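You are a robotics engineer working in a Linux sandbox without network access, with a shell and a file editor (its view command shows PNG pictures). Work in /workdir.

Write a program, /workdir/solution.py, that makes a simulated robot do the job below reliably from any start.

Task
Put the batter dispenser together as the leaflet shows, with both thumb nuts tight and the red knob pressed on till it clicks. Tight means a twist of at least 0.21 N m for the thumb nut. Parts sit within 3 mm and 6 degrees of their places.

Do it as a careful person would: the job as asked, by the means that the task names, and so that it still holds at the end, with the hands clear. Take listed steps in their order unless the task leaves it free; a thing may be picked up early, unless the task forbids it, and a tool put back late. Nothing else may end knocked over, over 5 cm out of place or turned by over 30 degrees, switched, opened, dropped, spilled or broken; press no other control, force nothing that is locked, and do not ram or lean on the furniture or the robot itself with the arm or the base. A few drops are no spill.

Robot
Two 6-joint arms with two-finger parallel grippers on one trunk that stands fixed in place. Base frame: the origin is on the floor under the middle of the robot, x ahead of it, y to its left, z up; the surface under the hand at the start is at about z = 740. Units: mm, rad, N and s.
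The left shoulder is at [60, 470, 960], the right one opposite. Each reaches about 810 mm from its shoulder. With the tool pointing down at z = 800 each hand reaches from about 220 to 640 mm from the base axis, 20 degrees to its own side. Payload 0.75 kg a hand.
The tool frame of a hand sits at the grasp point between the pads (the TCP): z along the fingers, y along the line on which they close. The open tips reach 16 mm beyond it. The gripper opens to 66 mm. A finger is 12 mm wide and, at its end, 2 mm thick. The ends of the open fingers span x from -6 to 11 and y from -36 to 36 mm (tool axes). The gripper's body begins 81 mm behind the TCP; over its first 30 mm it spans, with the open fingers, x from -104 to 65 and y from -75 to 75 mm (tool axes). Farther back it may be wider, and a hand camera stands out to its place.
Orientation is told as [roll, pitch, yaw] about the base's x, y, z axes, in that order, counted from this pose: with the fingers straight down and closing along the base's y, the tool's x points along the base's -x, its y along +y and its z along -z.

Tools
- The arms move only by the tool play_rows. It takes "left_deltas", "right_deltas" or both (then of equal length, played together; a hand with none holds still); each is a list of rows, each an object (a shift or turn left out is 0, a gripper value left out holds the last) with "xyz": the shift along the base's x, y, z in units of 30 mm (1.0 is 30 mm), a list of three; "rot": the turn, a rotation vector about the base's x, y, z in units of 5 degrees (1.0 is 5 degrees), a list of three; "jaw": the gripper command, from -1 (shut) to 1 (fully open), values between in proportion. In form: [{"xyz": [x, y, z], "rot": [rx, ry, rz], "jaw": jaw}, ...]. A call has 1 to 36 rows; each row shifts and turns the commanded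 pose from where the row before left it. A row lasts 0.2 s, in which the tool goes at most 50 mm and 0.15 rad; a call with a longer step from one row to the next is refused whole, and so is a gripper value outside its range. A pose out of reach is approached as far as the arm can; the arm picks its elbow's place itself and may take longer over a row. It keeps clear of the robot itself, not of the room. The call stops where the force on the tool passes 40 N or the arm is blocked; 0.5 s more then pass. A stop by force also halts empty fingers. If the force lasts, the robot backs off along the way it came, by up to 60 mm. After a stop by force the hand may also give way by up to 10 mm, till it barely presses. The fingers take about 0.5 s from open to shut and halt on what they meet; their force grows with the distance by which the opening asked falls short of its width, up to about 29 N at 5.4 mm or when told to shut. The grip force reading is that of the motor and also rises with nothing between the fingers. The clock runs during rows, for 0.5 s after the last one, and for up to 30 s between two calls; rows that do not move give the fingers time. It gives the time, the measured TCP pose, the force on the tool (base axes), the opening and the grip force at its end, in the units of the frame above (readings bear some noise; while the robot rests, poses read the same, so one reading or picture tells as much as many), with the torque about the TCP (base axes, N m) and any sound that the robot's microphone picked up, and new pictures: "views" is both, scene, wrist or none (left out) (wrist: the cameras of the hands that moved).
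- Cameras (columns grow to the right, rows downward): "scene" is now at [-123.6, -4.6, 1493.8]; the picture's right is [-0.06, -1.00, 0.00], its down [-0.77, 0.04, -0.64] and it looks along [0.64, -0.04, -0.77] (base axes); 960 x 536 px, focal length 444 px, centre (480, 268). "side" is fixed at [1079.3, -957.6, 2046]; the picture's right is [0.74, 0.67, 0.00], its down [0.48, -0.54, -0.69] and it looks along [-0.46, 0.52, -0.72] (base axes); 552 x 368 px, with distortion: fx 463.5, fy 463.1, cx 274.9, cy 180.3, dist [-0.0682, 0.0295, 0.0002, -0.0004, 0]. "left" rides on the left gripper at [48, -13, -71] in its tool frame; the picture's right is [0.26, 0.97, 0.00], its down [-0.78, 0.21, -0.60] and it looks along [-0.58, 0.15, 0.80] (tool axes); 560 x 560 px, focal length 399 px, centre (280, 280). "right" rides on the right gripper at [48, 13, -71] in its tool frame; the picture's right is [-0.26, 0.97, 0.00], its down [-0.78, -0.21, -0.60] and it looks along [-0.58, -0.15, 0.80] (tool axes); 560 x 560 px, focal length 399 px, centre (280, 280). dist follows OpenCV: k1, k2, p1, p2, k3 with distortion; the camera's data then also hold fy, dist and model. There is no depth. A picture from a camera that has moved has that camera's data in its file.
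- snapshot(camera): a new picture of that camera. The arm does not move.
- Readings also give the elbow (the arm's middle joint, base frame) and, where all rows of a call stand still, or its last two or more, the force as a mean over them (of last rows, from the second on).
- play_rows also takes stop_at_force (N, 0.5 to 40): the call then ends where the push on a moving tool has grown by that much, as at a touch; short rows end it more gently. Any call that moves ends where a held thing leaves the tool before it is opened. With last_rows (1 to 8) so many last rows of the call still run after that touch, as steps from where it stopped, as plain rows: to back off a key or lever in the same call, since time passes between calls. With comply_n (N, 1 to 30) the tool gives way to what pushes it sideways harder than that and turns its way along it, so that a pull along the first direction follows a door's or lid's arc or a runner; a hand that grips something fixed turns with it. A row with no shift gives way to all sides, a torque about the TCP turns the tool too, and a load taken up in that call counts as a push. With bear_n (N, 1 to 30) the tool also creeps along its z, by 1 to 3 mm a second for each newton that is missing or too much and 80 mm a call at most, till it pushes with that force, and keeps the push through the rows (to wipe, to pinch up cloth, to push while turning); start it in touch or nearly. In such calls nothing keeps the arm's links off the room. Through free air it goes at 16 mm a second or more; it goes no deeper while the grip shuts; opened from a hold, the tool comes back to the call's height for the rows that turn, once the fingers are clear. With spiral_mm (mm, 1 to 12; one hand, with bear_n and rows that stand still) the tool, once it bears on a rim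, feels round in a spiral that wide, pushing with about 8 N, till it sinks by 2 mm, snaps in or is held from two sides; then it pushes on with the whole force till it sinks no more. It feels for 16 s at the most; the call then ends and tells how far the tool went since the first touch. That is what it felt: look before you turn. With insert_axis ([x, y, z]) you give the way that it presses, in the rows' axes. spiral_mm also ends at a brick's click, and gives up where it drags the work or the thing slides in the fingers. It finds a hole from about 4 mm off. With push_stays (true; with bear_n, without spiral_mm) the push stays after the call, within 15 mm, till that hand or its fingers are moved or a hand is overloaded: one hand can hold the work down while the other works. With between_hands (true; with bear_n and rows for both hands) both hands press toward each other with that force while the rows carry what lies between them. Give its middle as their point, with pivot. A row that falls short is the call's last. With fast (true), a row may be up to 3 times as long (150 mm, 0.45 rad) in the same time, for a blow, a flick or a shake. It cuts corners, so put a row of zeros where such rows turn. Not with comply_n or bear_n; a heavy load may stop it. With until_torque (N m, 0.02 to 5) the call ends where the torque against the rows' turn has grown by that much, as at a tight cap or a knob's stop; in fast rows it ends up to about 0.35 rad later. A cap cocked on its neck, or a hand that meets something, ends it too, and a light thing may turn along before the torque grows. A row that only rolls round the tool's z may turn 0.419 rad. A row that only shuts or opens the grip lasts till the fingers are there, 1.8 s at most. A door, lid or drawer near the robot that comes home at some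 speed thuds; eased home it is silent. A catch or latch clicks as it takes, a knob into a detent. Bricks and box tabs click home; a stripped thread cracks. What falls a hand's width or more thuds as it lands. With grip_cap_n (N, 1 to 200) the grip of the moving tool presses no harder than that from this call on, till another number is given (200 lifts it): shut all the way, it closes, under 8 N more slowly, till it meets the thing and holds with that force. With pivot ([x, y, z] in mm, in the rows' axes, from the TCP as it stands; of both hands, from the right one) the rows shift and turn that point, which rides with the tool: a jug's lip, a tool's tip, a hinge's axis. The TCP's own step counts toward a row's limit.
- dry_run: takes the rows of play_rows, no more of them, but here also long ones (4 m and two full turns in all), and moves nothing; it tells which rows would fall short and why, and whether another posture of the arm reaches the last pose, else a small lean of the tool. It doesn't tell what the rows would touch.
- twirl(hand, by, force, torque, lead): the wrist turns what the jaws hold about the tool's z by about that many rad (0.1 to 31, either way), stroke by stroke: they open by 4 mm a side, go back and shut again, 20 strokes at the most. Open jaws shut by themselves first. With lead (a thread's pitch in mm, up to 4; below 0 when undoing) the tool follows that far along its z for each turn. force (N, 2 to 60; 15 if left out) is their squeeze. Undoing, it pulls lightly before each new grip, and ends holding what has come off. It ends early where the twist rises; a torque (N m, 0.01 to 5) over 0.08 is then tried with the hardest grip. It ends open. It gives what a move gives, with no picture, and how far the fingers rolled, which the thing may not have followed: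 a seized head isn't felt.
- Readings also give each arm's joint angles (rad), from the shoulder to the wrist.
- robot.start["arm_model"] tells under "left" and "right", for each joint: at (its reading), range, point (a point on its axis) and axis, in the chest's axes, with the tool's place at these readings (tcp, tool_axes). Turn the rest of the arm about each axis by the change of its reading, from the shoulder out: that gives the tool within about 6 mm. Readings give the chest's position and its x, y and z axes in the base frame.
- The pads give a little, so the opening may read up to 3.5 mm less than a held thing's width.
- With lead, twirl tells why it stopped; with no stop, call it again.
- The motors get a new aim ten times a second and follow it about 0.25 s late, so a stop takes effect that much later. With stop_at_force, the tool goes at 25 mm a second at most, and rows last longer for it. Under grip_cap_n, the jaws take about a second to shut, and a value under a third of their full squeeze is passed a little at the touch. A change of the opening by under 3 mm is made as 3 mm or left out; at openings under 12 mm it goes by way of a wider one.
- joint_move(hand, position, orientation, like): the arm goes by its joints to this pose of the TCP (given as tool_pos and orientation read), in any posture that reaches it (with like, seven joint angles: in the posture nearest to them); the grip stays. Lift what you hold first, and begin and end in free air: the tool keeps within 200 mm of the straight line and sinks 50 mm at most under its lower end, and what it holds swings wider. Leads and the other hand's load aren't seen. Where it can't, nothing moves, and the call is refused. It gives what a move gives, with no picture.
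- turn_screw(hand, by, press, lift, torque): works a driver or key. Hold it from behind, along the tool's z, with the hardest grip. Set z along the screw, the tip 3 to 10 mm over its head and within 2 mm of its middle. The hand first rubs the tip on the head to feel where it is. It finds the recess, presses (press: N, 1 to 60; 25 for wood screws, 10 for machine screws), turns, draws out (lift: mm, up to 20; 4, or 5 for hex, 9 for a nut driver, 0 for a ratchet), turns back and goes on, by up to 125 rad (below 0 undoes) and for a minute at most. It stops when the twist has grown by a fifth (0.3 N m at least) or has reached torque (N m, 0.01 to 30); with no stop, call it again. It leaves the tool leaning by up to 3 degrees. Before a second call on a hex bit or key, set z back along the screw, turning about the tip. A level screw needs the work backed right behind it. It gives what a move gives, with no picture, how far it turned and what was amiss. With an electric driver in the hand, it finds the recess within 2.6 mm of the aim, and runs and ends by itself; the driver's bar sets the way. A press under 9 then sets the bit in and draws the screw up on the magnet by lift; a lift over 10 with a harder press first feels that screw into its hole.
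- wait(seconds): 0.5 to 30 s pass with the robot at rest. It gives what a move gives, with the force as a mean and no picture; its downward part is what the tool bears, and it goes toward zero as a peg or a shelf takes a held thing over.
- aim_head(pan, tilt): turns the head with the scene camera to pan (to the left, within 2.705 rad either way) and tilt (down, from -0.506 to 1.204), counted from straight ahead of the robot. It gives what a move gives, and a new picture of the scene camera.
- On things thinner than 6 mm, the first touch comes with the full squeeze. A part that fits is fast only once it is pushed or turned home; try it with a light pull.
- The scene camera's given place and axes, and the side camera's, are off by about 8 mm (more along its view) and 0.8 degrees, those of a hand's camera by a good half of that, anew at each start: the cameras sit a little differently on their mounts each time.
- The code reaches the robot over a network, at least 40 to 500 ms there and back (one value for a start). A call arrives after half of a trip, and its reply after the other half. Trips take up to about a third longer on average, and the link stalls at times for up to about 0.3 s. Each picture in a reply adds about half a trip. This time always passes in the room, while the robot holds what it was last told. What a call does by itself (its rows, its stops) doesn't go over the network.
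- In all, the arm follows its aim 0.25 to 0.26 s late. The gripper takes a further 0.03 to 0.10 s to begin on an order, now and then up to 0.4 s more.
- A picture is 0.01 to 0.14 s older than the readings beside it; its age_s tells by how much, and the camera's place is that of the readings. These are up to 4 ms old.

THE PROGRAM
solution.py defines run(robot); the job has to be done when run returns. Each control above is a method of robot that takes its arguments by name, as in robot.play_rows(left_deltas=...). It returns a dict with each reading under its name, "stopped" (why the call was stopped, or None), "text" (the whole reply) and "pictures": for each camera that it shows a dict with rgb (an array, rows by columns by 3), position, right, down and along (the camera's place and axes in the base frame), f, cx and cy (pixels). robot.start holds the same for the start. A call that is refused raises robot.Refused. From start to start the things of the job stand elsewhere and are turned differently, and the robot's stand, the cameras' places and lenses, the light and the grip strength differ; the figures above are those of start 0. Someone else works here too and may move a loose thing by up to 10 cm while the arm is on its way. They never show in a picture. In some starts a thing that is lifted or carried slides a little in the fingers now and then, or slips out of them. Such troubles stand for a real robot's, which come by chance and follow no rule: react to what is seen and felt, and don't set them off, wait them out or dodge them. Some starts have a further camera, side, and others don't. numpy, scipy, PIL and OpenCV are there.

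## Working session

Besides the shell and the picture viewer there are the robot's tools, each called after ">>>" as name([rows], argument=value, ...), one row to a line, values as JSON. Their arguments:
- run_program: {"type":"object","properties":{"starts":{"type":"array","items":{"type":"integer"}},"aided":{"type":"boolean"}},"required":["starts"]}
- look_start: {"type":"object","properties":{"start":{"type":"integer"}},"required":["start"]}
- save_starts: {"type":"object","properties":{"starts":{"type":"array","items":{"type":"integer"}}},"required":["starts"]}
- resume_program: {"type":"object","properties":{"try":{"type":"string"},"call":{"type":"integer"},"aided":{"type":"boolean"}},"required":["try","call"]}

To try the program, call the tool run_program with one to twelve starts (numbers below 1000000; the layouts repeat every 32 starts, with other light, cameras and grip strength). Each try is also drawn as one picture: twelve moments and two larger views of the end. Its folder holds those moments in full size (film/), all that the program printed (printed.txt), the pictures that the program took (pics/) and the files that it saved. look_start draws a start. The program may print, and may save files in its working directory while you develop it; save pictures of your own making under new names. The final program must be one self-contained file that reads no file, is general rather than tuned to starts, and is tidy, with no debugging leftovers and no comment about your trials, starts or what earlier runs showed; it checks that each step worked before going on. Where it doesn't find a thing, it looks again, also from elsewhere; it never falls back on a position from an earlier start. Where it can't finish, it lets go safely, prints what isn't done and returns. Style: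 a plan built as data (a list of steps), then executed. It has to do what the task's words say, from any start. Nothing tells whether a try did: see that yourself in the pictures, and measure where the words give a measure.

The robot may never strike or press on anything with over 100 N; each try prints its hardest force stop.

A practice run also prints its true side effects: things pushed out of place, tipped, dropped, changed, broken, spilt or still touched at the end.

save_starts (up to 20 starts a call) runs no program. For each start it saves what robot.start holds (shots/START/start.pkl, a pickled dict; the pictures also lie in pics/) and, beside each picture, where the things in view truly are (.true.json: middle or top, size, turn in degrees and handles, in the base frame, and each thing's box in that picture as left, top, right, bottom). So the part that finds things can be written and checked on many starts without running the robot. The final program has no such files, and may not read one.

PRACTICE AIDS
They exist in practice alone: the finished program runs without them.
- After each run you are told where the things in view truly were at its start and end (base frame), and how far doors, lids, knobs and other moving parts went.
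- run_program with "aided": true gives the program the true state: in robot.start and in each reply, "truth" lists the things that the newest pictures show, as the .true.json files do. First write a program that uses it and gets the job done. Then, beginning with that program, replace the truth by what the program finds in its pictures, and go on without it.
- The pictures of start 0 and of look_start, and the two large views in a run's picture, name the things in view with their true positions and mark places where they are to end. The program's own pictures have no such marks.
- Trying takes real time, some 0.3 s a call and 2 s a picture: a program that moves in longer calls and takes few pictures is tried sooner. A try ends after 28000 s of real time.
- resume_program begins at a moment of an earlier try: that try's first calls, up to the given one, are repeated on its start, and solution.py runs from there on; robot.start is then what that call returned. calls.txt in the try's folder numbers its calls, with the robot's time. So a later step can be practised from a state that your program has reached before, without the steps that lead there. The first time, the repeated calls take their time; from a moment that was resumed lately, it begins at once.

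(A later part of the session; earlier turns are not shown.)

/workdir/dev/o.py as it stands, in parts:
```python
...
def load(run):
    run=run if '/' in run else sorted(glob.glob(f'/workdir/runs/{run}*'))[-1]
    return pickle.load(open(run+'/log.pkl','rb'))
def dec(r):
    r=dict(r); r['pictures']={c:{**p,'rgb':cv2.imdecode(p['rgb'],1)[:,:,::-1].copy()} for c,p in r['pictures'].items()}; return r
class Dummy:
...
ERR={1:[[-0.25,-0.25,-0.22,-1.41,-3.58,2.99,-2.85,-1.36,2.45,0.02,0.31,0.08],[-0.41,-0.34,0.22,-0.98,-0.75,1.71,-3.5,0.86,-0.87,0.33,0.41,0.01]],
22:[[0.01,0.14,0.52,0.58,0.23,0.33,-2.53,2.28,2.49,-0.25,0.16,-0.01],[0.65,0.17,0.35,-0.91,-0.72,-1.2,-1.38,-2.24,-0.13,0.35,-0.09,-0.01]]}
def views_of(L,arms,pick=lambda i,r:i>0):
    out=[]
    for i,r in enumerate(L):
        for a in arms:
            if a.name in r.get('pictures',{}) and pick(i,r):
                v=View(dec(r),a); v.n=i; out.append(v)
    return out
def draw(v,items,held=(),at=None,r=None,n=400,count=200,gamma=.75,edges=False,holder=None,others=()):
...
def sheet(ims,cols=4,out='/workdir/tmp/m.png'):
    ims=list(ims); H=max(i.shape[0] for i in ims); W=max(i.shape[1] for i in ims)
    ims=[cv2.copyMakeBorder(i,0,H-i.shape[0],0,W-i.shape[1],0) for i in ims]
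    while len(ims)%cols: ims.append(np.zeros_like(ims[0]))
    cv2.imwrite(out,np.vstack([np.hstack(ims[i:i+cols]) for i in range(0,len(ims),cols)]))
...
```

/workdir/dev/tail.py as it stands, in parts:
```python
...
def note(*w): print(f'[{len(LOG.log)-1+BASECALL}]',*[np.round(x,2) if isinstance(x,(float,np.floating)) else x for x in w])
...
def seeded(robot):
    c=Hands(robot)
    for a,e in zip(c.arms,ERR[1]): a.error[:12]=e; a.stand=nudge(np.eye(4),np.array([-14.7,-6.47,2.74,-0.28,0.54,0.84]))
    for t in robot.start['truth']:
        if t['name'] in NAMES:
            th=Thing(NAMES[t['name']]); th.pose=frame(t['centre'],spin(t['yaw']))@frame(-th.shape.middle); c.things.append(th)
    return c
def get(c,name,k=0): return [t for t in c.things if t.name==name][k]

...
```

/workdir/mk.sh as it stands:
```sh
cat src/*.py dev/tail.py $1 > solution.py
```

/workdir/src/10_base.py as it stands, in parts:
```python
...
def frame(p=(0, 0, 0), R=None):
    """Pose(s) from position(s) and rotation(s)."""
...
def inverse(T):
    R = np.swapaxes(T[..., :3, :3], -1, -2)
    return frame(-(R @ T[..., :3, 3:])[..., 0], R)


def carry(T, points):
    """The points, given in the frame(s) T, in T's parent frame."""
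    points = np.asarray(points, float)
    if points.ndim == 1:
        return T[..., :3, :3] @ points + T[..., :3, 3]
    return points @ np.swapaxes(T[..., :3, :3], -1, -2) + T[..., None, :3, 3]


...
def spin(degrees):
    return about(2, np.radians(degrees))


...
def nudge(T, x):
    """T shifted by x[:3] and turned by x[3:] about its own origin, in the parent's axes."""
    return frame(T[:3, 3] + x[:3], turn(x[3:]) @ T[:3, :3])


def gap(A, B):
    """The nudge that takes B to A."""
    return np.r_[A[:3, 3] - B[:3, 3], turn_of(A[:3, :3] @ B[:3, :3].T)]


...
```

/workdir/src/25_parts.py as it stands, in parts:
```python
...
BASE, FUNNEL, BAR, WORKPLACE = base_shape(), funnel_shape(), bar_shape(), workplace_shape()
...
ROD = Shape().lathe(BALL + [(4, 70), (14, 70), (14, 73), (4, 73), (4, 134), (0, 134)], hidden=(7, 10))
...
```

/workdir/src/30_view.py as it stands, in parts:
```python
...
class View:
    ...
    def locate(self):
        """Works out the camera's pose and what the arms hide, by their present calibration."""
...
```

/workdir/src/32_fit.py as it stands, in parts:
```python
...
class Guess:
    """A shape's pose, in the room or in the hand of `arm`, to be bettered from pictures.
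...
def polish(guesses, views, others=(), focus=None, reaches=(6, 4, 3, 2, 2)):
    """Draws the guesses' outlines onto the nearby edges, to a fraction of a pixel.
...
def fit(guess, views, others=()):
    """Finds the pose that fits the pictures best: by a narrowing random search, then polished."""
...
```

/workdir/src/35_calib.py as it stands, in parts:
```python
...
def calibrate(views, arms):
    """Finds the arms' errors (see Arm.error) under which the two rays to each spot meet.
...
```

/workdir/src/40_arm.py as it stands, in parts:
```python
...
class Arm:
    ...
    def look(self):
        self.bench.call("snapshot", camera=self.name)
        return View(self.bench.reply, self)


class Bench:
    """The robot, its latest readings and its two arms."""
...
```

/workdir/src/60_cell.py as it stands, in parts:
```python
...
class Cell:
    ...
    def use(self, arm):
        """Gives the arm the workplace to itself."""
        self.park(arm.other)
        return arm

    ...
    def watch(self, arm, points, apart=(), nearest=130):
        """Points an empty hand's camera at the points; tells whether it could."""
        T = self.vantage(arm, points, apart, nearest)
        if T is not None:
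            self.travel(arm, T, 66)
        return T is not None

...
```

```bash
cd /workdir && grep -v ^truly runs/023*/printed.txt | cut -c1-150 | head -85; cat > tmp/ov.py <<'E'
import sys,glob,cv2,numpy as np
d=sorted(glob.glob(f'/workdir/runs/{sys.argv[1]}*'))[-1]
ims=[cv2.imread(f'{d}/o_{n}.png') for n in sys.argv[2:]]
W=max(i.shape[1] for i in ims); ims=[cv2.copyMakeBorder(i,0,0,0,W-i.shape[1],0) for i in ims]
if len(ims)%2: ims.append(0*ims[0])
cv2.imwrite('/workdir/tmp/m.png',np.vstack([np.hstack(ims[i:i+2]) for i in range(0,len(ims),2)]))
E
cat > tmp/a.py <<'E'
exec(open('/workdir/dev/o.py').read())
L=load('023'); b=Bench(Dummy(dec(L[0])))
for a,e in zip(b.arms,ERR[1]): a.error[:12]=e; a.stand=nudge(np.eye(4),np.array([-14.7,-6.47,2.74,-0.28,0.54,0.84]))
vs=views_of(L,b.arms,lambda i,r:i>195 and i<200)
ims=[draw(v,[],n=700) for v in vs]
ims+=[cv2.resize(cv2.imread(glob.glob('/workdir/runs/023*/o_%s.png'%n)[0]),(700,350)) for n in('post0a','post1a')]
cv2.imwrite('/workdir/tmp/m.png',np.vstack([np.hstack(ims[:2]),np.hstack(ims[-2:])]))
E
python3 tmp/a.py
```

```text
[7] refit base [ 0.38 -0.63 -0.44 -0.12  0.06  0.33] [0.2  0.13 0.28 0.18 0.2  0.15] 0.83
[7] refit cup [-0.18  0.06 -0.13 -9.34  0.56 -0.  ] [0.29 0.59 1.85 0.95 1.53 1.  ] 0.69
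[7] carry cup left 3.19 [ 0.89 -0.51 24.89] 20.0
[10] refit cup [ 0.06  0.16 -0.79 -1.82 -0.2   0.05] [0.13 0.14 0.24 0.36 0.67 1.97] 0.64
[13] gripped cup 51.2 [-0.57 -0.09  0.12 -0.06  0.07  0.2 ] [ 0.86  0.09  0.12 -0.03 -0.27  0.  ]
[15] held cup [-0.53  1.06 -0.05  0.09  1.09 -0.07] [0.14 0.11 0.24 0.63 0.24 1.41] 0.69
[20]   lined cup [ 1.71 -0.14 -0.85  0.01 -2.39 -0.03] [0.09 0.11 0.19 0.4  0.25 0.86] 0.6 399
[20]   lined base [ 0.57 -0.83 -0.42 -0.01  0.05  0.06] [0.12 0.13 0.23 0.13 0.13 0.17] 0.7 335
[20]   shift [-0.44 -1.08 -0.62 -0.1  -0.01 -0.03]
[23]   lined cup [ 0.1  -0.04 -0.47 -0.06  0.47  0.01] [0.08 0.09 0.18 0.3  0.24 0.57] 0.65 398
[23]   lined base [-0.09  0.18  0.08  0.01  0.07  0.02] [0.11 0.12 0.21 0.13 0.13 0.18] 0.7 325
[23]   shift [-0.5  -0.89 -0.67 -0.23 -0.08 -0.07]
[25] hover [ 0.78  0.63  1.86  0.04 -0.1  -0.21]
[26] peck [ 0.74 -0.91 -2.47 -0.3  -0.2  -0.1 ] [ 0.3 -2.   2.4]
[30]   lined cup [ 0.03 -0.13  0.18 -0.35  0.59  0.09] [0.09 0.09 0.17 0.33 0.23 0.57] 0.62 394
[30]   lined base [-0.01 -0.17  0.61  0.02 -0.05 -0.09] [0.11 0.12 0.22 0.13 0.14 0.19] 0.61 325
[30]   shift [ 0.8   0.41 -0.42 -0.    0.08 -0.1 ]
[33] hover [ 0.34 -0.28  2.55 -0.25 -0.05  0.19]
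[34] peck [ 0.86 -0.68 -2.15 -0.18 -0.15  0.12] [-4.9  6.9  1.6]
[38]   lined cup [ 0.08 -0.31  0.44  0.27  1.09 -0.18] [0.08 0.09 0.15 0.31 0.17 0.57] 0.56 393
[38]   lined base [ 0.08  0.05 -0.24  0.01 -0.01 -0.07] [0.12 0.12 0.21 0.13 0.14 0.18] 0.64 327
[38]   shift [ 0.11 -0.54 -0.3  -0.04  0.05 -0.03]
[42] hover [ 1.12  0.03  5.03 -0.09  0.02 -0.11]
[43] peck [ 0.99 -0.78 -1.33 -0.29 -0.19 -0.01] [ 1.7 -0.6  0.9]
[47]   lined cup [-0.02 -0.22  0.19  0.16 -1.24 -0.11] [0.08 0.08 0.15 0.3  0.18 0.57] 0.54 398
[47]   lined base [-0.19  0.01 -0.25 -0.03  0.    0.08] [0.11 0.11 0.21 0.13 0.13 0.18] 0.66 326
[47]   shift [-0.44 -1.11 -0.19 -0.01  0.07 -0.02]
[48] hover [ 0.4   0.12  5.23  0.02 -0.14  0.2 ]
[49] peck [ 0.11 -1.25 -2.85 -0.09 -0.01 -0.23] [-5.9  8.5  0.5]
[53]   lined cup [-0.25 -0.01 -0.03 -0.03  0.03  0.01] [0.08 0.08 0.15 0.3  0.18 0.57] 0.55 396
[53]   lined base [ 0.21 -0.01  0.   -0.03  0.01  0.04] [0.11 0.12 0.21 0.13 0.13 0.17] 0.69 324
[53]   shift [-0.4  -1.18 -0.13 -0.03  0.06 -0.04]
[54] hover [-0.81 -0.2   4.16 -0.02 -0.   -0.05]
[55] peck [ 0.49 -0.87 -3.21 -0.2  -0.16 -0.14] [-0.8 -0.1  1. ]
[58]   lined cup [ 0.15  0.03 -0.04  0.04  0.1  -0.01] [0.08 0.09 0.15 0.55 0.17 1.41] 0.63 357
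[58]   lined base [ 0.03  0.14  0.04 -0.02  0.02 -0.  ] [0.11 0.12 0.2  0.13 0.13 0.18] 0.66 319
[58]   shift [-0.42 -1.23 -0.2  -0.02  0.02 -0.06]
[58] seated cup [ 1.33 -1.01  0.61  0.03 -0.08  0.16] [-0.3 -0.6  0.7]
   TRUE drip catcher [425.0, -21.0, 767.0] -28.0 0 [754.0, 780.0]
[61] carry post right 1.59 [ -0.    -0.54 123.93] 30.0
[64] refit post [ 1.34 -1.21 -0.02 -0.05  0.3   0.03] [1.14 0.2  0.68 0.24 1.22 0.97] 0.71
[68] gripped post 11.0 [-0.31 -0.48 -0.58  0.07  0.26 -0.27] [ 0.1  0.1  0.2 -0.  -0.  -0. ]
[70] held post [-0.18  0.08  0.1  -0.31 -0.82 -0.22] [1.16 0.24 1.41 0.49 1.58 0.82] 0.77
[75]   lined post [-0.16  0.14  0.08 -0.11  0.15  0.19] [0.68 0.21 0.66 0.35 0.42 0.6 ] 0.79 406
[75]   lined base [-0.07  0.29 -0.02 -0.01 -0.01  0.05] [0.64 0.77 0.61 0.14 0.15 0.27] 0.8 270
[75]   shift [ 0.27  0.08  0.08 -0.01 -0.01  0.02]
[78]   lined post [ 0.03 -0.1   0.15  0.24  0.21 -0.12] [0.51 0.15 0.5  0.27 0.38 0.46] 0.77 407
[78]   lined base [ 0.08  0.06  0.13  0.   -0.01  0.03] [0.59 0.74 0.59 0.14 0.15 0.27] 0.8 268
[78]   shift [ 0.26 -0.04  0.19  0.   -0.06  0.  ]
[80] hover [-0.53  0.07  2.05  0.04  0.07  0.09]
[81] peck [-0.78  0.66 -6.14 -0.19  0.05  0.04] [2.6 2.8 1. ]
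[84]   lined post [ 0.27  0.37  0.83 -0.65  0.76  0.14] [0.71 0.19 0.75 0.35 0.44 0.62] 0.8 357
[84]   lined base [-0.24  0.61  0.11 -0.   -0.01  0.11] [0.53 0.43 0.56 0.14 0.15 0.26] 0.8 269
[84]   shift [ 0.18  0.23  0.32 -0.01  0.    0.03]
[84] seated post [-0.68  0.58  1.59 -0.36  0.7   0.11] [-3.9 -5.4  1.2]
   TRUE square post [420.0, 57.0, 836.0] 2.0 0 [754.0, 917.0]
   TRUE square post [530.0, -270.0, 829.0] -90.0 0 [748.0, 911.0]
[87] carry post right 0.47 [  0.   4. 123.] 0.0
[91] refit post [ 1.7  -1.36 -0.16 -0.29 -0.6  -0.07] [0.37 0.19 0.87 0.19 0.27 1.14] 0.69
[94] gripped post 11.0 [-0.5   0.79  1.42  0.17  0.1   0.13] [ 0.4  -0.29  0.01 -0.11 -0.12  0.  ]
[96] held post [ 0.29 -0.15 -0.02 -0.06  1.13 -0.05] [0.64 0.29 0.71 0.21 0.36 1.05] 0.74
[102]   lined post [ 0.1  -0.07 -0.56 -0.05 -0.04  0.09] [0.55 0.23 0.57 0.17 0.32 0.69] 0.77 416
[102]   lined base [-0.35 -1.02 -0.23 -0.   -0.01 -0.17] [0.39 0.3  0.52 0.14 0.14 0.25] 0.67 266
[102]   shift [-0.07 -0.35 -0.22  0.02  0.02 -0.03]
[105]   lined post [-0.02 -0.03 -0.13  0.   -0.03 -0.01] [0.41 0.16 0.44 0.13 0.25 0.52] 0.75 419
[105]   lined base [ 0.18 -0.16 -0.05  0.   -0.02 -0.02] [0.39 0.27 0.47 0.14 0.14 0.26] 0.66 255
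[105]   shift [-0.04 -0.26 -0.18 -0.02  0.04 -0.03]
[108] hover [ 0.41  0.06  4.35  0.14 -0.11 -0.  ]
[109] peck [ 0.57  0.2  -5.84  0.16 -0.27 -0.09] [-2.9 -2.5 -2.2]
[112]   lined post [-0.43 -0.08 -0.08  0.3   0.82  0.03] [0.6  0.29 0.67 0.31 0.66 0.92] 0.74 315
[112]   lined base [ 0.14 -0.21  0.06 -0.   -0.02 -0.01] [0.38 0.24 0.52 0.14 0.14 0.25] 0.68 253
[112]   shift [-0.1  -0.38  0.19 -0.06  0.01 -0.04]
[112] seated post [-0.33  0.21  1.29  0.    0.57 -0.07] [-2.7 -3.1  2.4]
   TRUE square post [420.0, 57.0, 836.0] 2.0 0 [754.0, 917.0]
   TRUE square post [427.0, -99.0, 836.0] -88.0 0 [754.0, 917.0]
CHECKPOINT posts 115
[115] carry funnel left 0.79 [-13.95 -51.19 104.57] 10.0
[119] refit funnel [-1.42 -0.42  0.41 -0.64  0.42 -0.55] [0.4  0.7  0.6  0.55 0.47 0.93] 0.72
[125] gripped funnel 3.5 [-0.06 -0.86  1.58 -0.26 -0.22  0.36] [-0.11 -0.21  0.19  0.01 -0.02 -0.35]
[127] held funnel [ 1.02 -0.35  0.58 -0.4  -1.89 -3.82] [1.78 0.81 1.77 0.83 1.57 2.05] 0.18
[132]   lined funnel [-0.05 -0.05  0.13  0.74 -1.91 -1.63] [0.44 0.47 0.68 0.46 0.42 0.86] 0.61 182
[132]   lined base [ 0.08 -0.14  0.04  0.01 -0.    0.03] [0.66 0.64 0.61 0.14 0.14 0.35] 0.64 175
[132]   shift [-0.    0.17 -0.07  0.    0.01  0.01]
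[135]   lined funnel [ 0.08 -0.05  0.19 -0.15  0.17 -0.24] [0.37 0.32 0.55 0.46 0.4  0.66] 0.6 185
[135]   lined base [ 0.02  0.02  0.07  0.01 -0.    0.04] [0.67 0.55 0.65 0.14 0.15 0.36] 0.67 160Traceback (most recent call last):
  File "/workdir/tmp/a.py", line 7, in <module>
    cv2.imwrite('/workdir/tmp/m.png',np.vstack([np.hstack(ims[:2]),np.hstack(ims[-2:])]))
                                                ~~~~~~~~~^^^^^^^^^
    return _nx.concatenate(arrs, 1, dtype=dtype, casting=casting)
           ~~~~~~~~~~~~~~~^^^^^^^^^^^^^^^^^^^^^^^^^^^^^^^^^^^^^^^
ValueError: all the input array dimensions except for the concatenation axis must match exactly, but along dimension 0, the array at index 0 has size 700 and the array at index 1 has size 350
```

View /workdir/tmp/m.png

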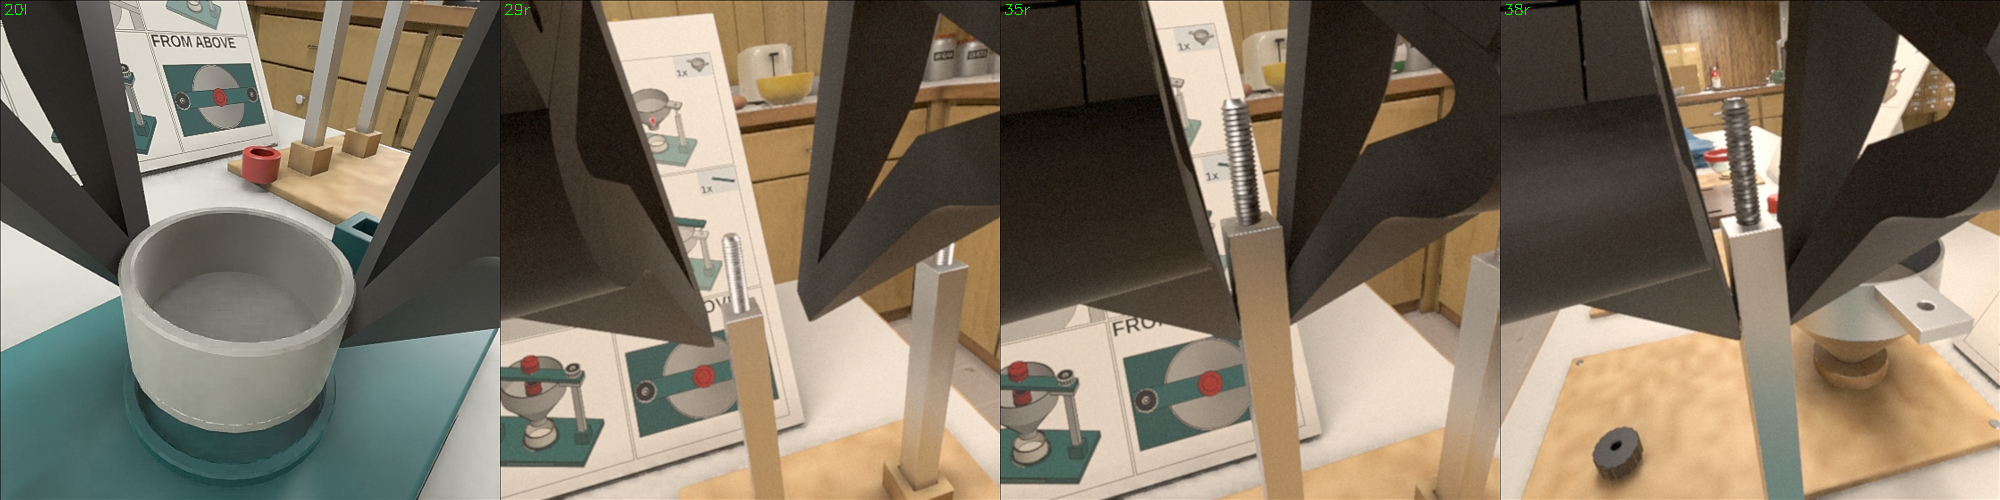

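```bash
cd /workdir && grep -v ^truly runs/023*/printed.txt | cut -c1-150 | grep -E "hover|peck" | tail -20 | head -10; cat > tmp/a.py <<'E'
exec(open('/workdir/dev/o.py').read())
L=load('023'); b=Bench(Dummy(dec(L[0])))
for a,e in zip(b.arms,ERR[1]): a.error[:12]=e; a.stand=nudge(np.eye(4),np.array([-14.7,-6.47,2.74,-0.28,0.54,0.84]))
vs=views_of(L,b.arms,lambda i,r:i in (127,195,196,74,75))
sheet([draw(v,[],n=600) for v in vs],3)
E
python3 tmp/a.py
```

```text
[137] hover [-0.5  -0.07  1.74 -0.    0.14  0.01]
[138] peck [ 1.28 -1.1   0.68 -0.21 -0.23 -0.05] [-1.3  2.2 -2.1]
[146] hover [ 0.48  0.82  3.63  0.18 -0.15 -0.06]
[147] peck [ 1.15 -1.26  0.03 -0.26 -0.37 -0.45] [-0.4  2.4 -1.4]
[155] hover [-0.74 -0.45  2.04 -0.13 -0.02 -0.21]
[156] peck [ 2.38 -2.93  0.37 -0.62 -0.54 -0.1 ] [ 5.6 -9.4  4.1]
[162] hover [ 0.25 -0.54  2.77 -0.03  0.04 -0.04]
[163] peck [ 2.96 -2.84  0.97 -0.58 -0.53  0.08] [  7.9 -11.8   2.5]
[169] hover [ 0.56 -0.08  3.75 -0.03 -0.14 -0.01]
[170] peck [ 1.4  -2.7   0.2  -0.58 -0.26 -0.12] [0.  0.3 1.1]
```

View /workdir/tmp/m.png

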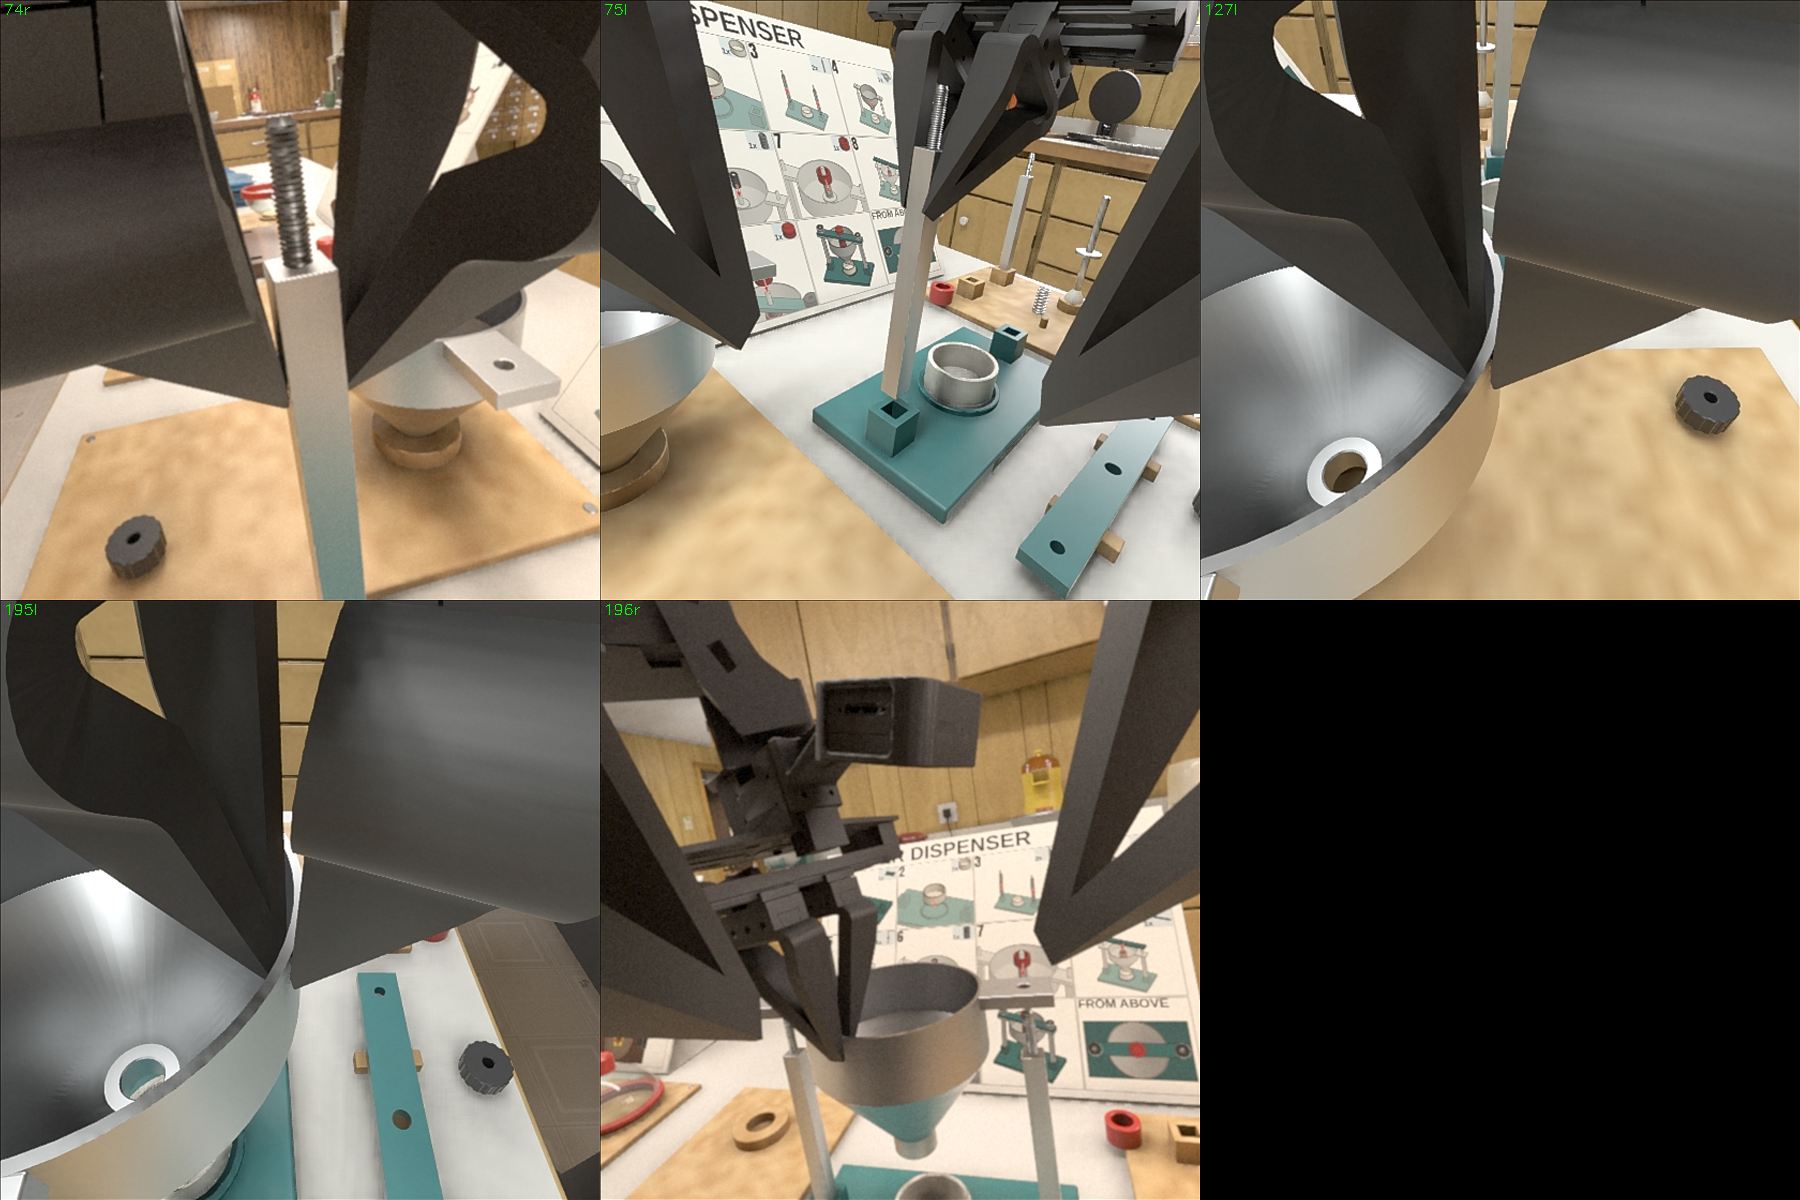

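```bash
cd /workdir && cat > dev/e23.py <<'E'
def experiment(robot):
    c=seeded(robot); L,R=c.arms
    for arm,jobs in((L,[('funnel',0,(0,0,80),170,4),('funnel',0,(78,0,105),125,2),('funnel',0,(-78,0,105),125,2),('funnel',0,(0,0,10),140,1),('cup',0,(0,0,20),125,3),('nut',1,(0,0,12),120,4),('bar',0,(0,0,8),130,2),('bar',0,(-78,0,8),120,2),('base',0,(-78,0,38),125,2),('base',0,(0,0,18),150,2)]),
      (R,[('rod',0,(0,0,75),150,3),('rod',0,(0,0,125),120,2),('rod',0,(0,0,25),130,2),('post',0,(0,0,150),120,3),('spring',0,(0,0,20),120,3),('ring',0,(0,0,15),120,3),('knob',0,(0,0,15),115,4),('bar',0,(78,0,8),120,2),('base',0,(78,0,38),125,2)])):
        c.use(arm)
        for name,k,at,d,n in jobs:
            p=carry(get(c,name,k).pose,[at]); eyes=[]
            for i in range(n):
                try:
                    if c.watch(arm,p,eyes,d): eyes.append(arm.look().eye); note(name,k,arm.name,eyes[-1]-p[0])
                except Trouble as e: note(name,e)
E
sh mk.sh dev/e23.py
```

```text
(no output)
```

>>> run_program(starts=[1], aided=true)

```text
start 1: the program ran to its end; ended at 313 s after 120 calls; force stops 0; side effects: none; picture: runs/024_start1/film.png
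truly, at the start (base frame, mm): dispenser base middle [423.0, -20.0, 759.0], turned -88.0 degrees; drip catcher middle [309.0, 282.0, 758.0], turned 113.0 degrees; square post middle [530.0, -195.0, 829.0], turned -90.0 degrees; square post middle [530.0, -270.0, 829.0], turned -90.0 degrees; batter funnel middle [505.0, 185.0, 800.0], turned -90.0 degrees; valve rod middle [435.0, -270.0, 815.0], turned -90.0 degrees; coil spring middle [456.0, -226.0, 763.0], turned -14.0 degrees; portion ring middle [540.0, -151.0, 757.0], turned -80.0 degrees; bridge bar middle [311.0, -28.0, 754.0], turned -92.0 degrees; thumb nut middle [255.0, -57.0, 748.0], turned -75.0 degrees; thumb nut middle [335.0, 147.0, 756.0], turned 78.0 degrees; lift knob middle [254.0, -176.0, 751.0], turned 4.0 degrees
truly, at the end (base frame, mm): dispenser base middle [423.0, -20.0, 759.0], turned -88.0 degrees; drip catcher middle [309.0, 282.0, 758.0], turned 113.0 degrees; square post middle [530.0, -195.0, 829.0], turned -90.0 degrees; square post middle [530.0, -270.0, 829.0], turned -90.0 degrees; batter funnel middle [505.0, 185.0, 800.0], turned -90.0 degrees; valve rod middle [435.0, -270.0, 815.0], turned -90.0 degrees; coil spring middle [456.0, -226.0, 763.0], turned -14.0 degrees; portion ring middle [540.0, -151.0, 757.0], turned -80.0 degrees; bridge bar middle [311.0, -28.0, 754.0], turned -92.0 degrees; thumb nut middle [255.0, -57.0, 748.0], turned -75.0 degrees; thumb nut middle [423.0, 155.0, 756.0], turned 82.0 degrees; lift knob middle [254.0, -176.0, 751.0], turned 4.0 degrees; number ball middle [315.0, 420.0, 762.0], turned -90.0 degrees; number ball middle [315.0, 365.0, 762.0], turned -90.0 degrees; batter dispenser leaflet middle [691.0, -25.0, 873.0], turned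 -90.0 degrees; number ball middle [315.0, 475.0, 762.0], turned -90.0 degrees
[3] funnel 0 left [-57.04 -78.13 138.99]
[6] funnel 0 left [ 14.23 127.22 106.82]
[8] funnel 0 left [-102.18   77.1   108.91]
[11] funnel 0 left [ -47.64 -118.02  109.55]
[13] funnel 0 left [-54.68 -73.71  79.15]
[16] funnel 0 left [-38.03  84.68  81.16]
[18] funnel 0 left [-30.64  64.53 100.  ]
[21] funnel 0 left [-11.15 -90.68  81.22]
[23] funnel 0 left [  2.17 -80.85 210.78]
[26] cup 0 left [  2.55 -41.91 114.12]
[29] cup 0 left [-18.93 120.27 104.06]
[31] cup 0 left [111.29  47.4  101.  ]
[34] nut 1 left [64.39 15.36 96.  ]
[36] nut 1 left [-35.43  82.66  76.05]
[39] nut 1 left [-52.82 -71.14  77.61]
[41] nut 1 left [-52.36 -71.74  74.98]
[43] bar 0 left [-67.16 -30.93 104.88]
[46] bar 0 left [55.78 77.39 83.66]
[48] bar 0 left [70.28 56.73 74.82]
[51] bar 0 left [-64.15  22.53  95.95]
[53] base 0 left [-87.66  34.48  77.64]
[55] base 0 left [ -7.35 -71.59 103.57]
[57] base 0 left [-101.89  -42.85   99.27]
[59] base 0 left [ 26.01  80.59 112.69]
[62] rod 0 right [-81.03 -29.24 122.47]
[64] rod 0 right [ 16.56 112.22  98.66]
[68] rod 0 right [  90.3  -118.06  123.59]
[71] rod 0 right [ 69.79 -55.13  79.26]
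[73] rod 0 right [-73.11 -54.47  78.66]
[75] rod 0 right [-60.39 -77.65  84.07]
[78] rod 0 right [-75.55  59.36  83.95]
[81] post 0 right [-83.69  35.04  77.27]
[84] post 0 right [ 11.66 -87.71  80.22]
[86] post 0 right [ 37.66 -13.11 111.61]
[89] spring 0 right [ 64.74 -19.41 183.93]
[93] spring 0 right [-34.07  83.64  79.09]
[96] spring 0 right [-131.13   51.25   66.74]
[98] ring 0 right [-110.13   43.89  100.85]
[100] ring 0 right [-29.95  84.33 129.81]
[103] ring 0 right [-139.02   17.13   68.99]
[105] knob 0 right [ 13.6   81.21 123.3 ]
[108] knob 0 right [  13.61 -111.7    97.17]
[110] knob 0 right [132.32 -16.08  62.89]
[112] knob 0 right [  13.75 -111.26   98.06]
[114] bar 0 right [ 10.49 -91.35  75.9 ]
[116] bar 0 right [116.56  15.26 102.62]
[118] base 0 right [ 69.95   6.75 104.95]
[120] base 0 right [-36.26 -86.73  79.62]
calls 120 cpu 16
```

```bash
cd /workdir && cat > tmp/d0.py <<'E'
exec(open('/workdir/dev/o.py').read())
L=load('024'); b=Bench(Dummy(dec(L[0])))
for a,e in zip(b.arms,ERR[1]): a.error[:12]=e; a.stand=nudge(np.eye(4),np.array([-14.7,-6.47,2.74,-0.28,0.54,0.84]))
vs=views_of(L,b.arms); V={v.n:v for v in vs}
TR={}
for t in L[0]['truth']: TR.setdefault(t['name'].split()[-1],[]).append(frame(t['centre'],spin(t['yaw'])))
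def at(n,sh,k=0): return TR[n][k]@frame(-sh.middle)
E
cat > tmp/a.py <<'E'
exec(open('/workdir/tmp/d0.py').read())
ims=[]
def one(sh,T,ns,spread,ctr,r):
    g=fit(Guess(sh,T,spread),[V[n] for n in ns]); print(g.moved,g.score)
    for n,c in zip(ns,ctr): ims.append(draw(V[n],[(sh,g.pose)],at=carry(g.pose,c),r=r,n=450,count=sh.length/3))
one(FUNNEL,at('funnel',FUNNEL),[3,6,8,11,13,16,18,21],[2,2,2,1,1,2],[(0,0,60)]*4,85)
g=fit(Guess(FUNNEL,at('funnel',FUNNEL),[2,2,2,1,1,2]),[V[n] for n in [3,6,8,11,13,16,18,21]])
for n,x in((13,72),(16,72),(18,-72),(21,-72)): ims.append(draw(V[n],[(FUNNEL,g.pose)],at=carry(g.pose,(x,0,102)),r=30,n=450,count=700))
one(ROD,at('rod',ROD),[62,64,68,71,73,75,78],[2,2,2,1,1,.1],[(0,0,70)]*4,65)
sheet(ims,4)
E
python3 tmp/a.py
```

```text
[ 1.06 -0.13  0.43 -0.16 -1.1  -0.  ] 0.6597623
[ 0.87 -1.18 -0.03  0.06  0.3   0.  ] 0.70123714
```

View /workdir/tmp/m.png

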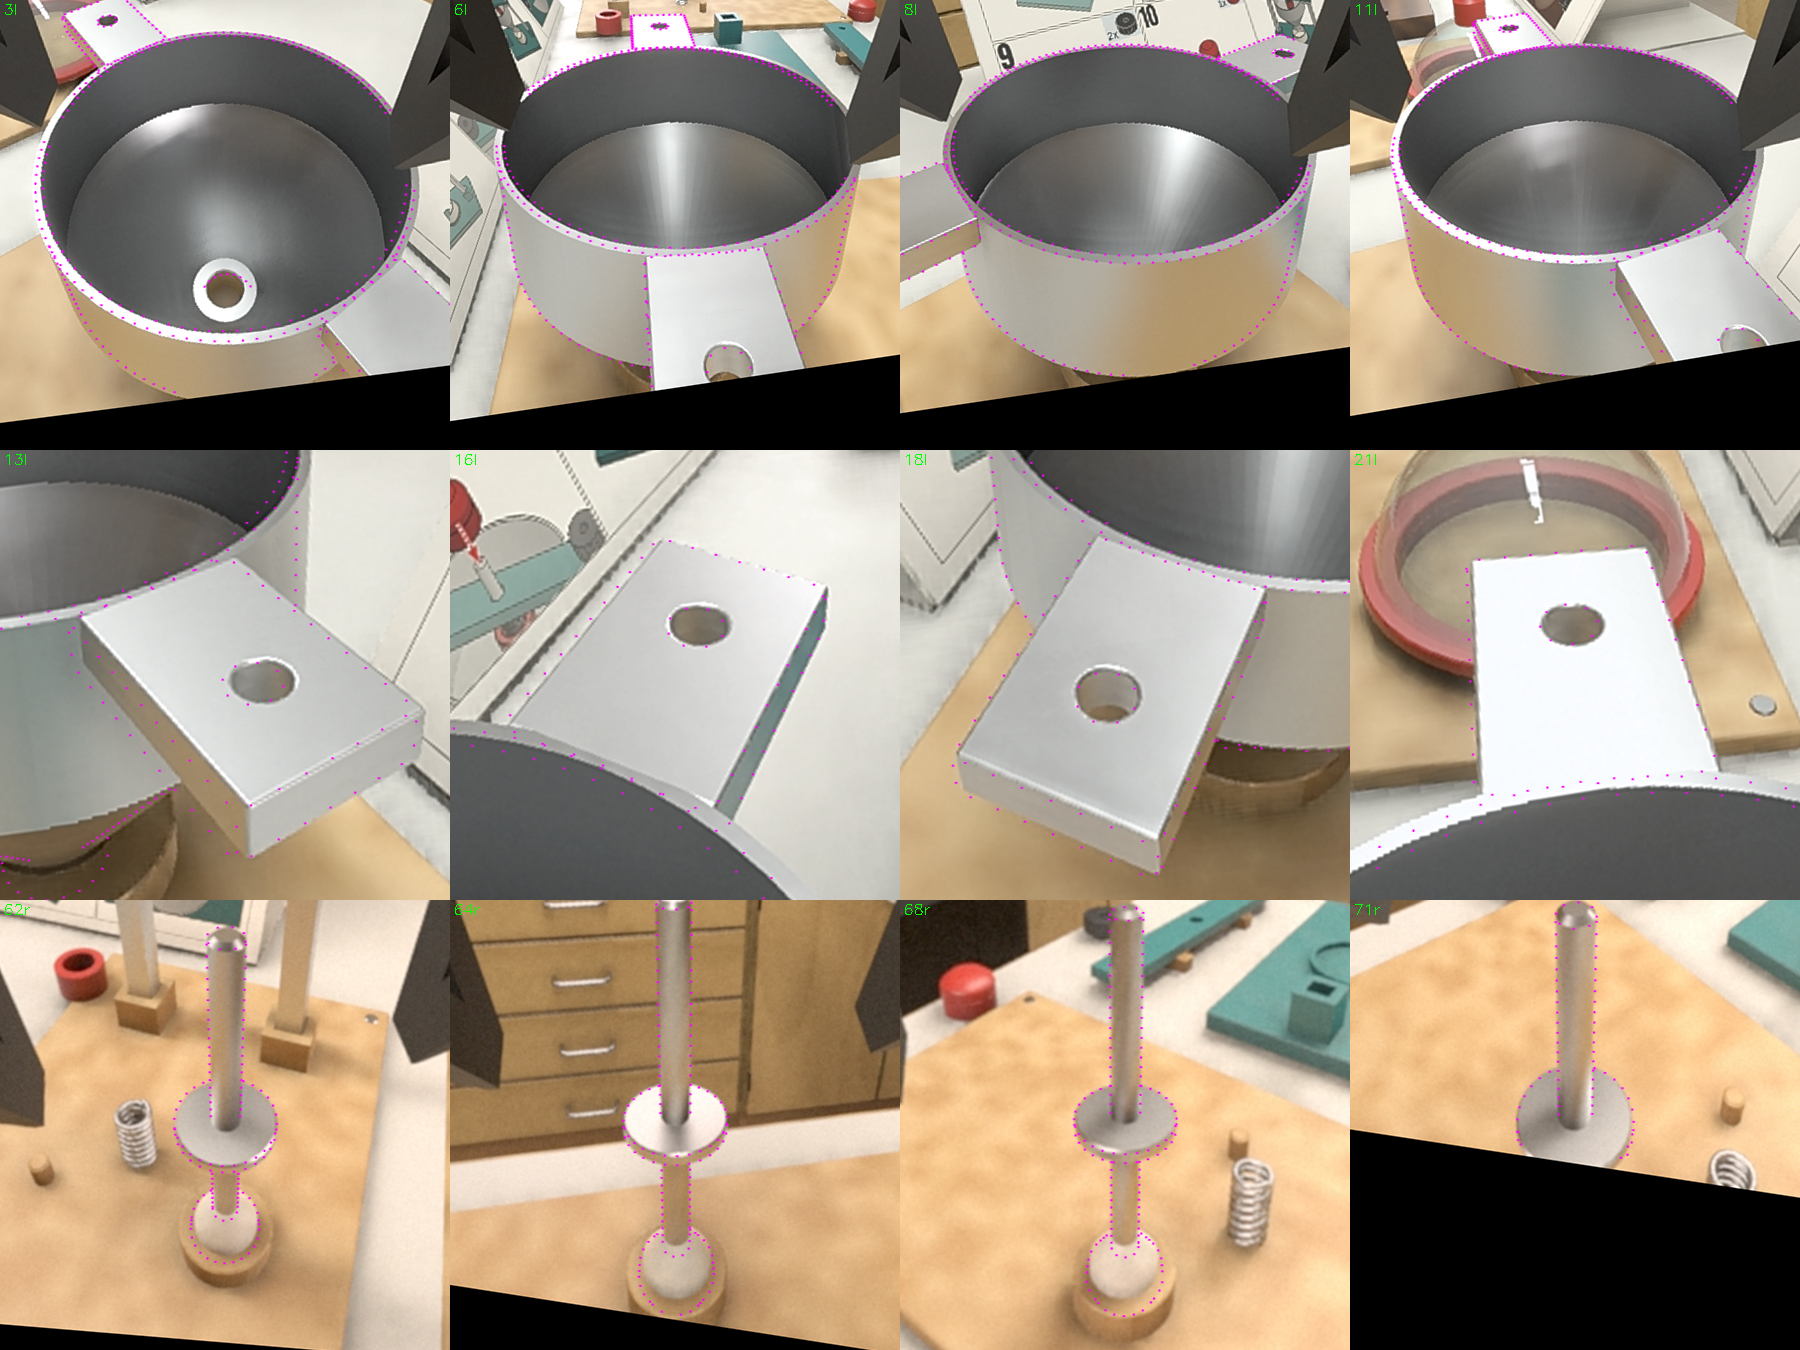

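```bash
cd /workdir && cat > tmp/a.py <<'E'
exec(open('/workdir/tmp/d0.py').read())
t=time.time(); print(calibrate(vs,b.arms),calibrate.debug,time.time()-t)
for a in b.arms: print(list(np.round(a.error,2)))
g=fit(Guess(WORKPLACE,np.eye(4),[3,3,3,.5,.5,.5]),vs); print(g.moved,g.score)
for a in b.arms: a.stand=inverse(g.pose)@a.stand
print(gap(b.arms[0].stand,np.eye(4)))
pickle.dump([(a.error,a.stand) for a in b.arms],open('/workdir/tmp/cal1.pkl','wb'))
for v in vs: v.locate()
ns=[3,6,8,11,13,16,18,21]
g=fit(Guess(FUNNEL,at('funnel',FUNNEL),[2,2,2,1,1,2]),[V[n] for n in ns]); print(g.moved,g.score)
polish([g],[V[n] for n in ns],focus=carry(g.pose,[(0,0,100),(78,0,100),(-78,0,100)])); print([V[n].shift for n in ns])
E
python3 tmp/a.py
```

```text
[0.31 0.45 0.36 0.02 0.05 0.13 0.31 0.25 0.43 0.32 0.3  0.99 0.98 0.91 0.97 0.76 0.9  1.   0.32 0.46 0.29 0.02 0.03 0.13 0.31 0.2  0.49 0.31 0.33 0.99 0.98 0.91 0.97 0.79 0.9  1.  ] (np.float64(0.2911162932844136), 4372) 25.404481172561646
[np.float64(-0.19), np.float64(-0.05), np.float64(-0.56), np.float64(-1.4), np.float64(-3.44), np.float64(2.94), np.float64(-2.03), np.float64(-1.22), np.float64(2.11), np.float64(-0.02), np.float64(0.23), np.float64(0.06), np.float64(-0.23), np.float64(-0.48), np.float64(-0.26), np.float64(0.09), np.float64(0.12), np.float64(-0.0)]
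[np.float64(-0.41), np.float64(-0.09), np.float64(0.16), np.float64(-0.99), np.float64(-0.8), np.float64(1.75), np.float64(-3.22), np.float64(0.86), np.float64(-0.63), np.float64(0.32), np.float64(0.39), np.float64(0.01), np.float64(0.23), np.float64(0.48), np.float64(0.26), np.float64(0.01), np.float64(-0.12), np.float64(-0.0)]
[ 0.5  -1.15 -0.45 -0.07  0.38  0.13] 0.6474043
[-10.11  -3.45   0.28  -0.21   0.16   0.71]
[ 0.9   1.21  0.03 -0.13 -0.82 -0.14] 0.64874476
[array([0., 0., 0., 0., 0., 0.]), array([-0.45, -0.34, -0.15,  0.01,  0.05,  0.04]), array([ 0.61, -0.67, -0.69,  0.08,  0.06,  0.01]), array([-0.21, -0.2 ,  0.27, -0.01, -0.02,  0.01]), array([-0.23,  1.22,  0.2 , -0.06,  0.02,  0.05]), array([-0.18,  0.06,  0.1 ,  0.01, -0.01,  0.01]), array([-0.29,  0.68,  0.27,  0.06,  0.02, -0.07]), array([-0.26,  0.23,  0.02,  0.02,  0.02,  0.01])]
```

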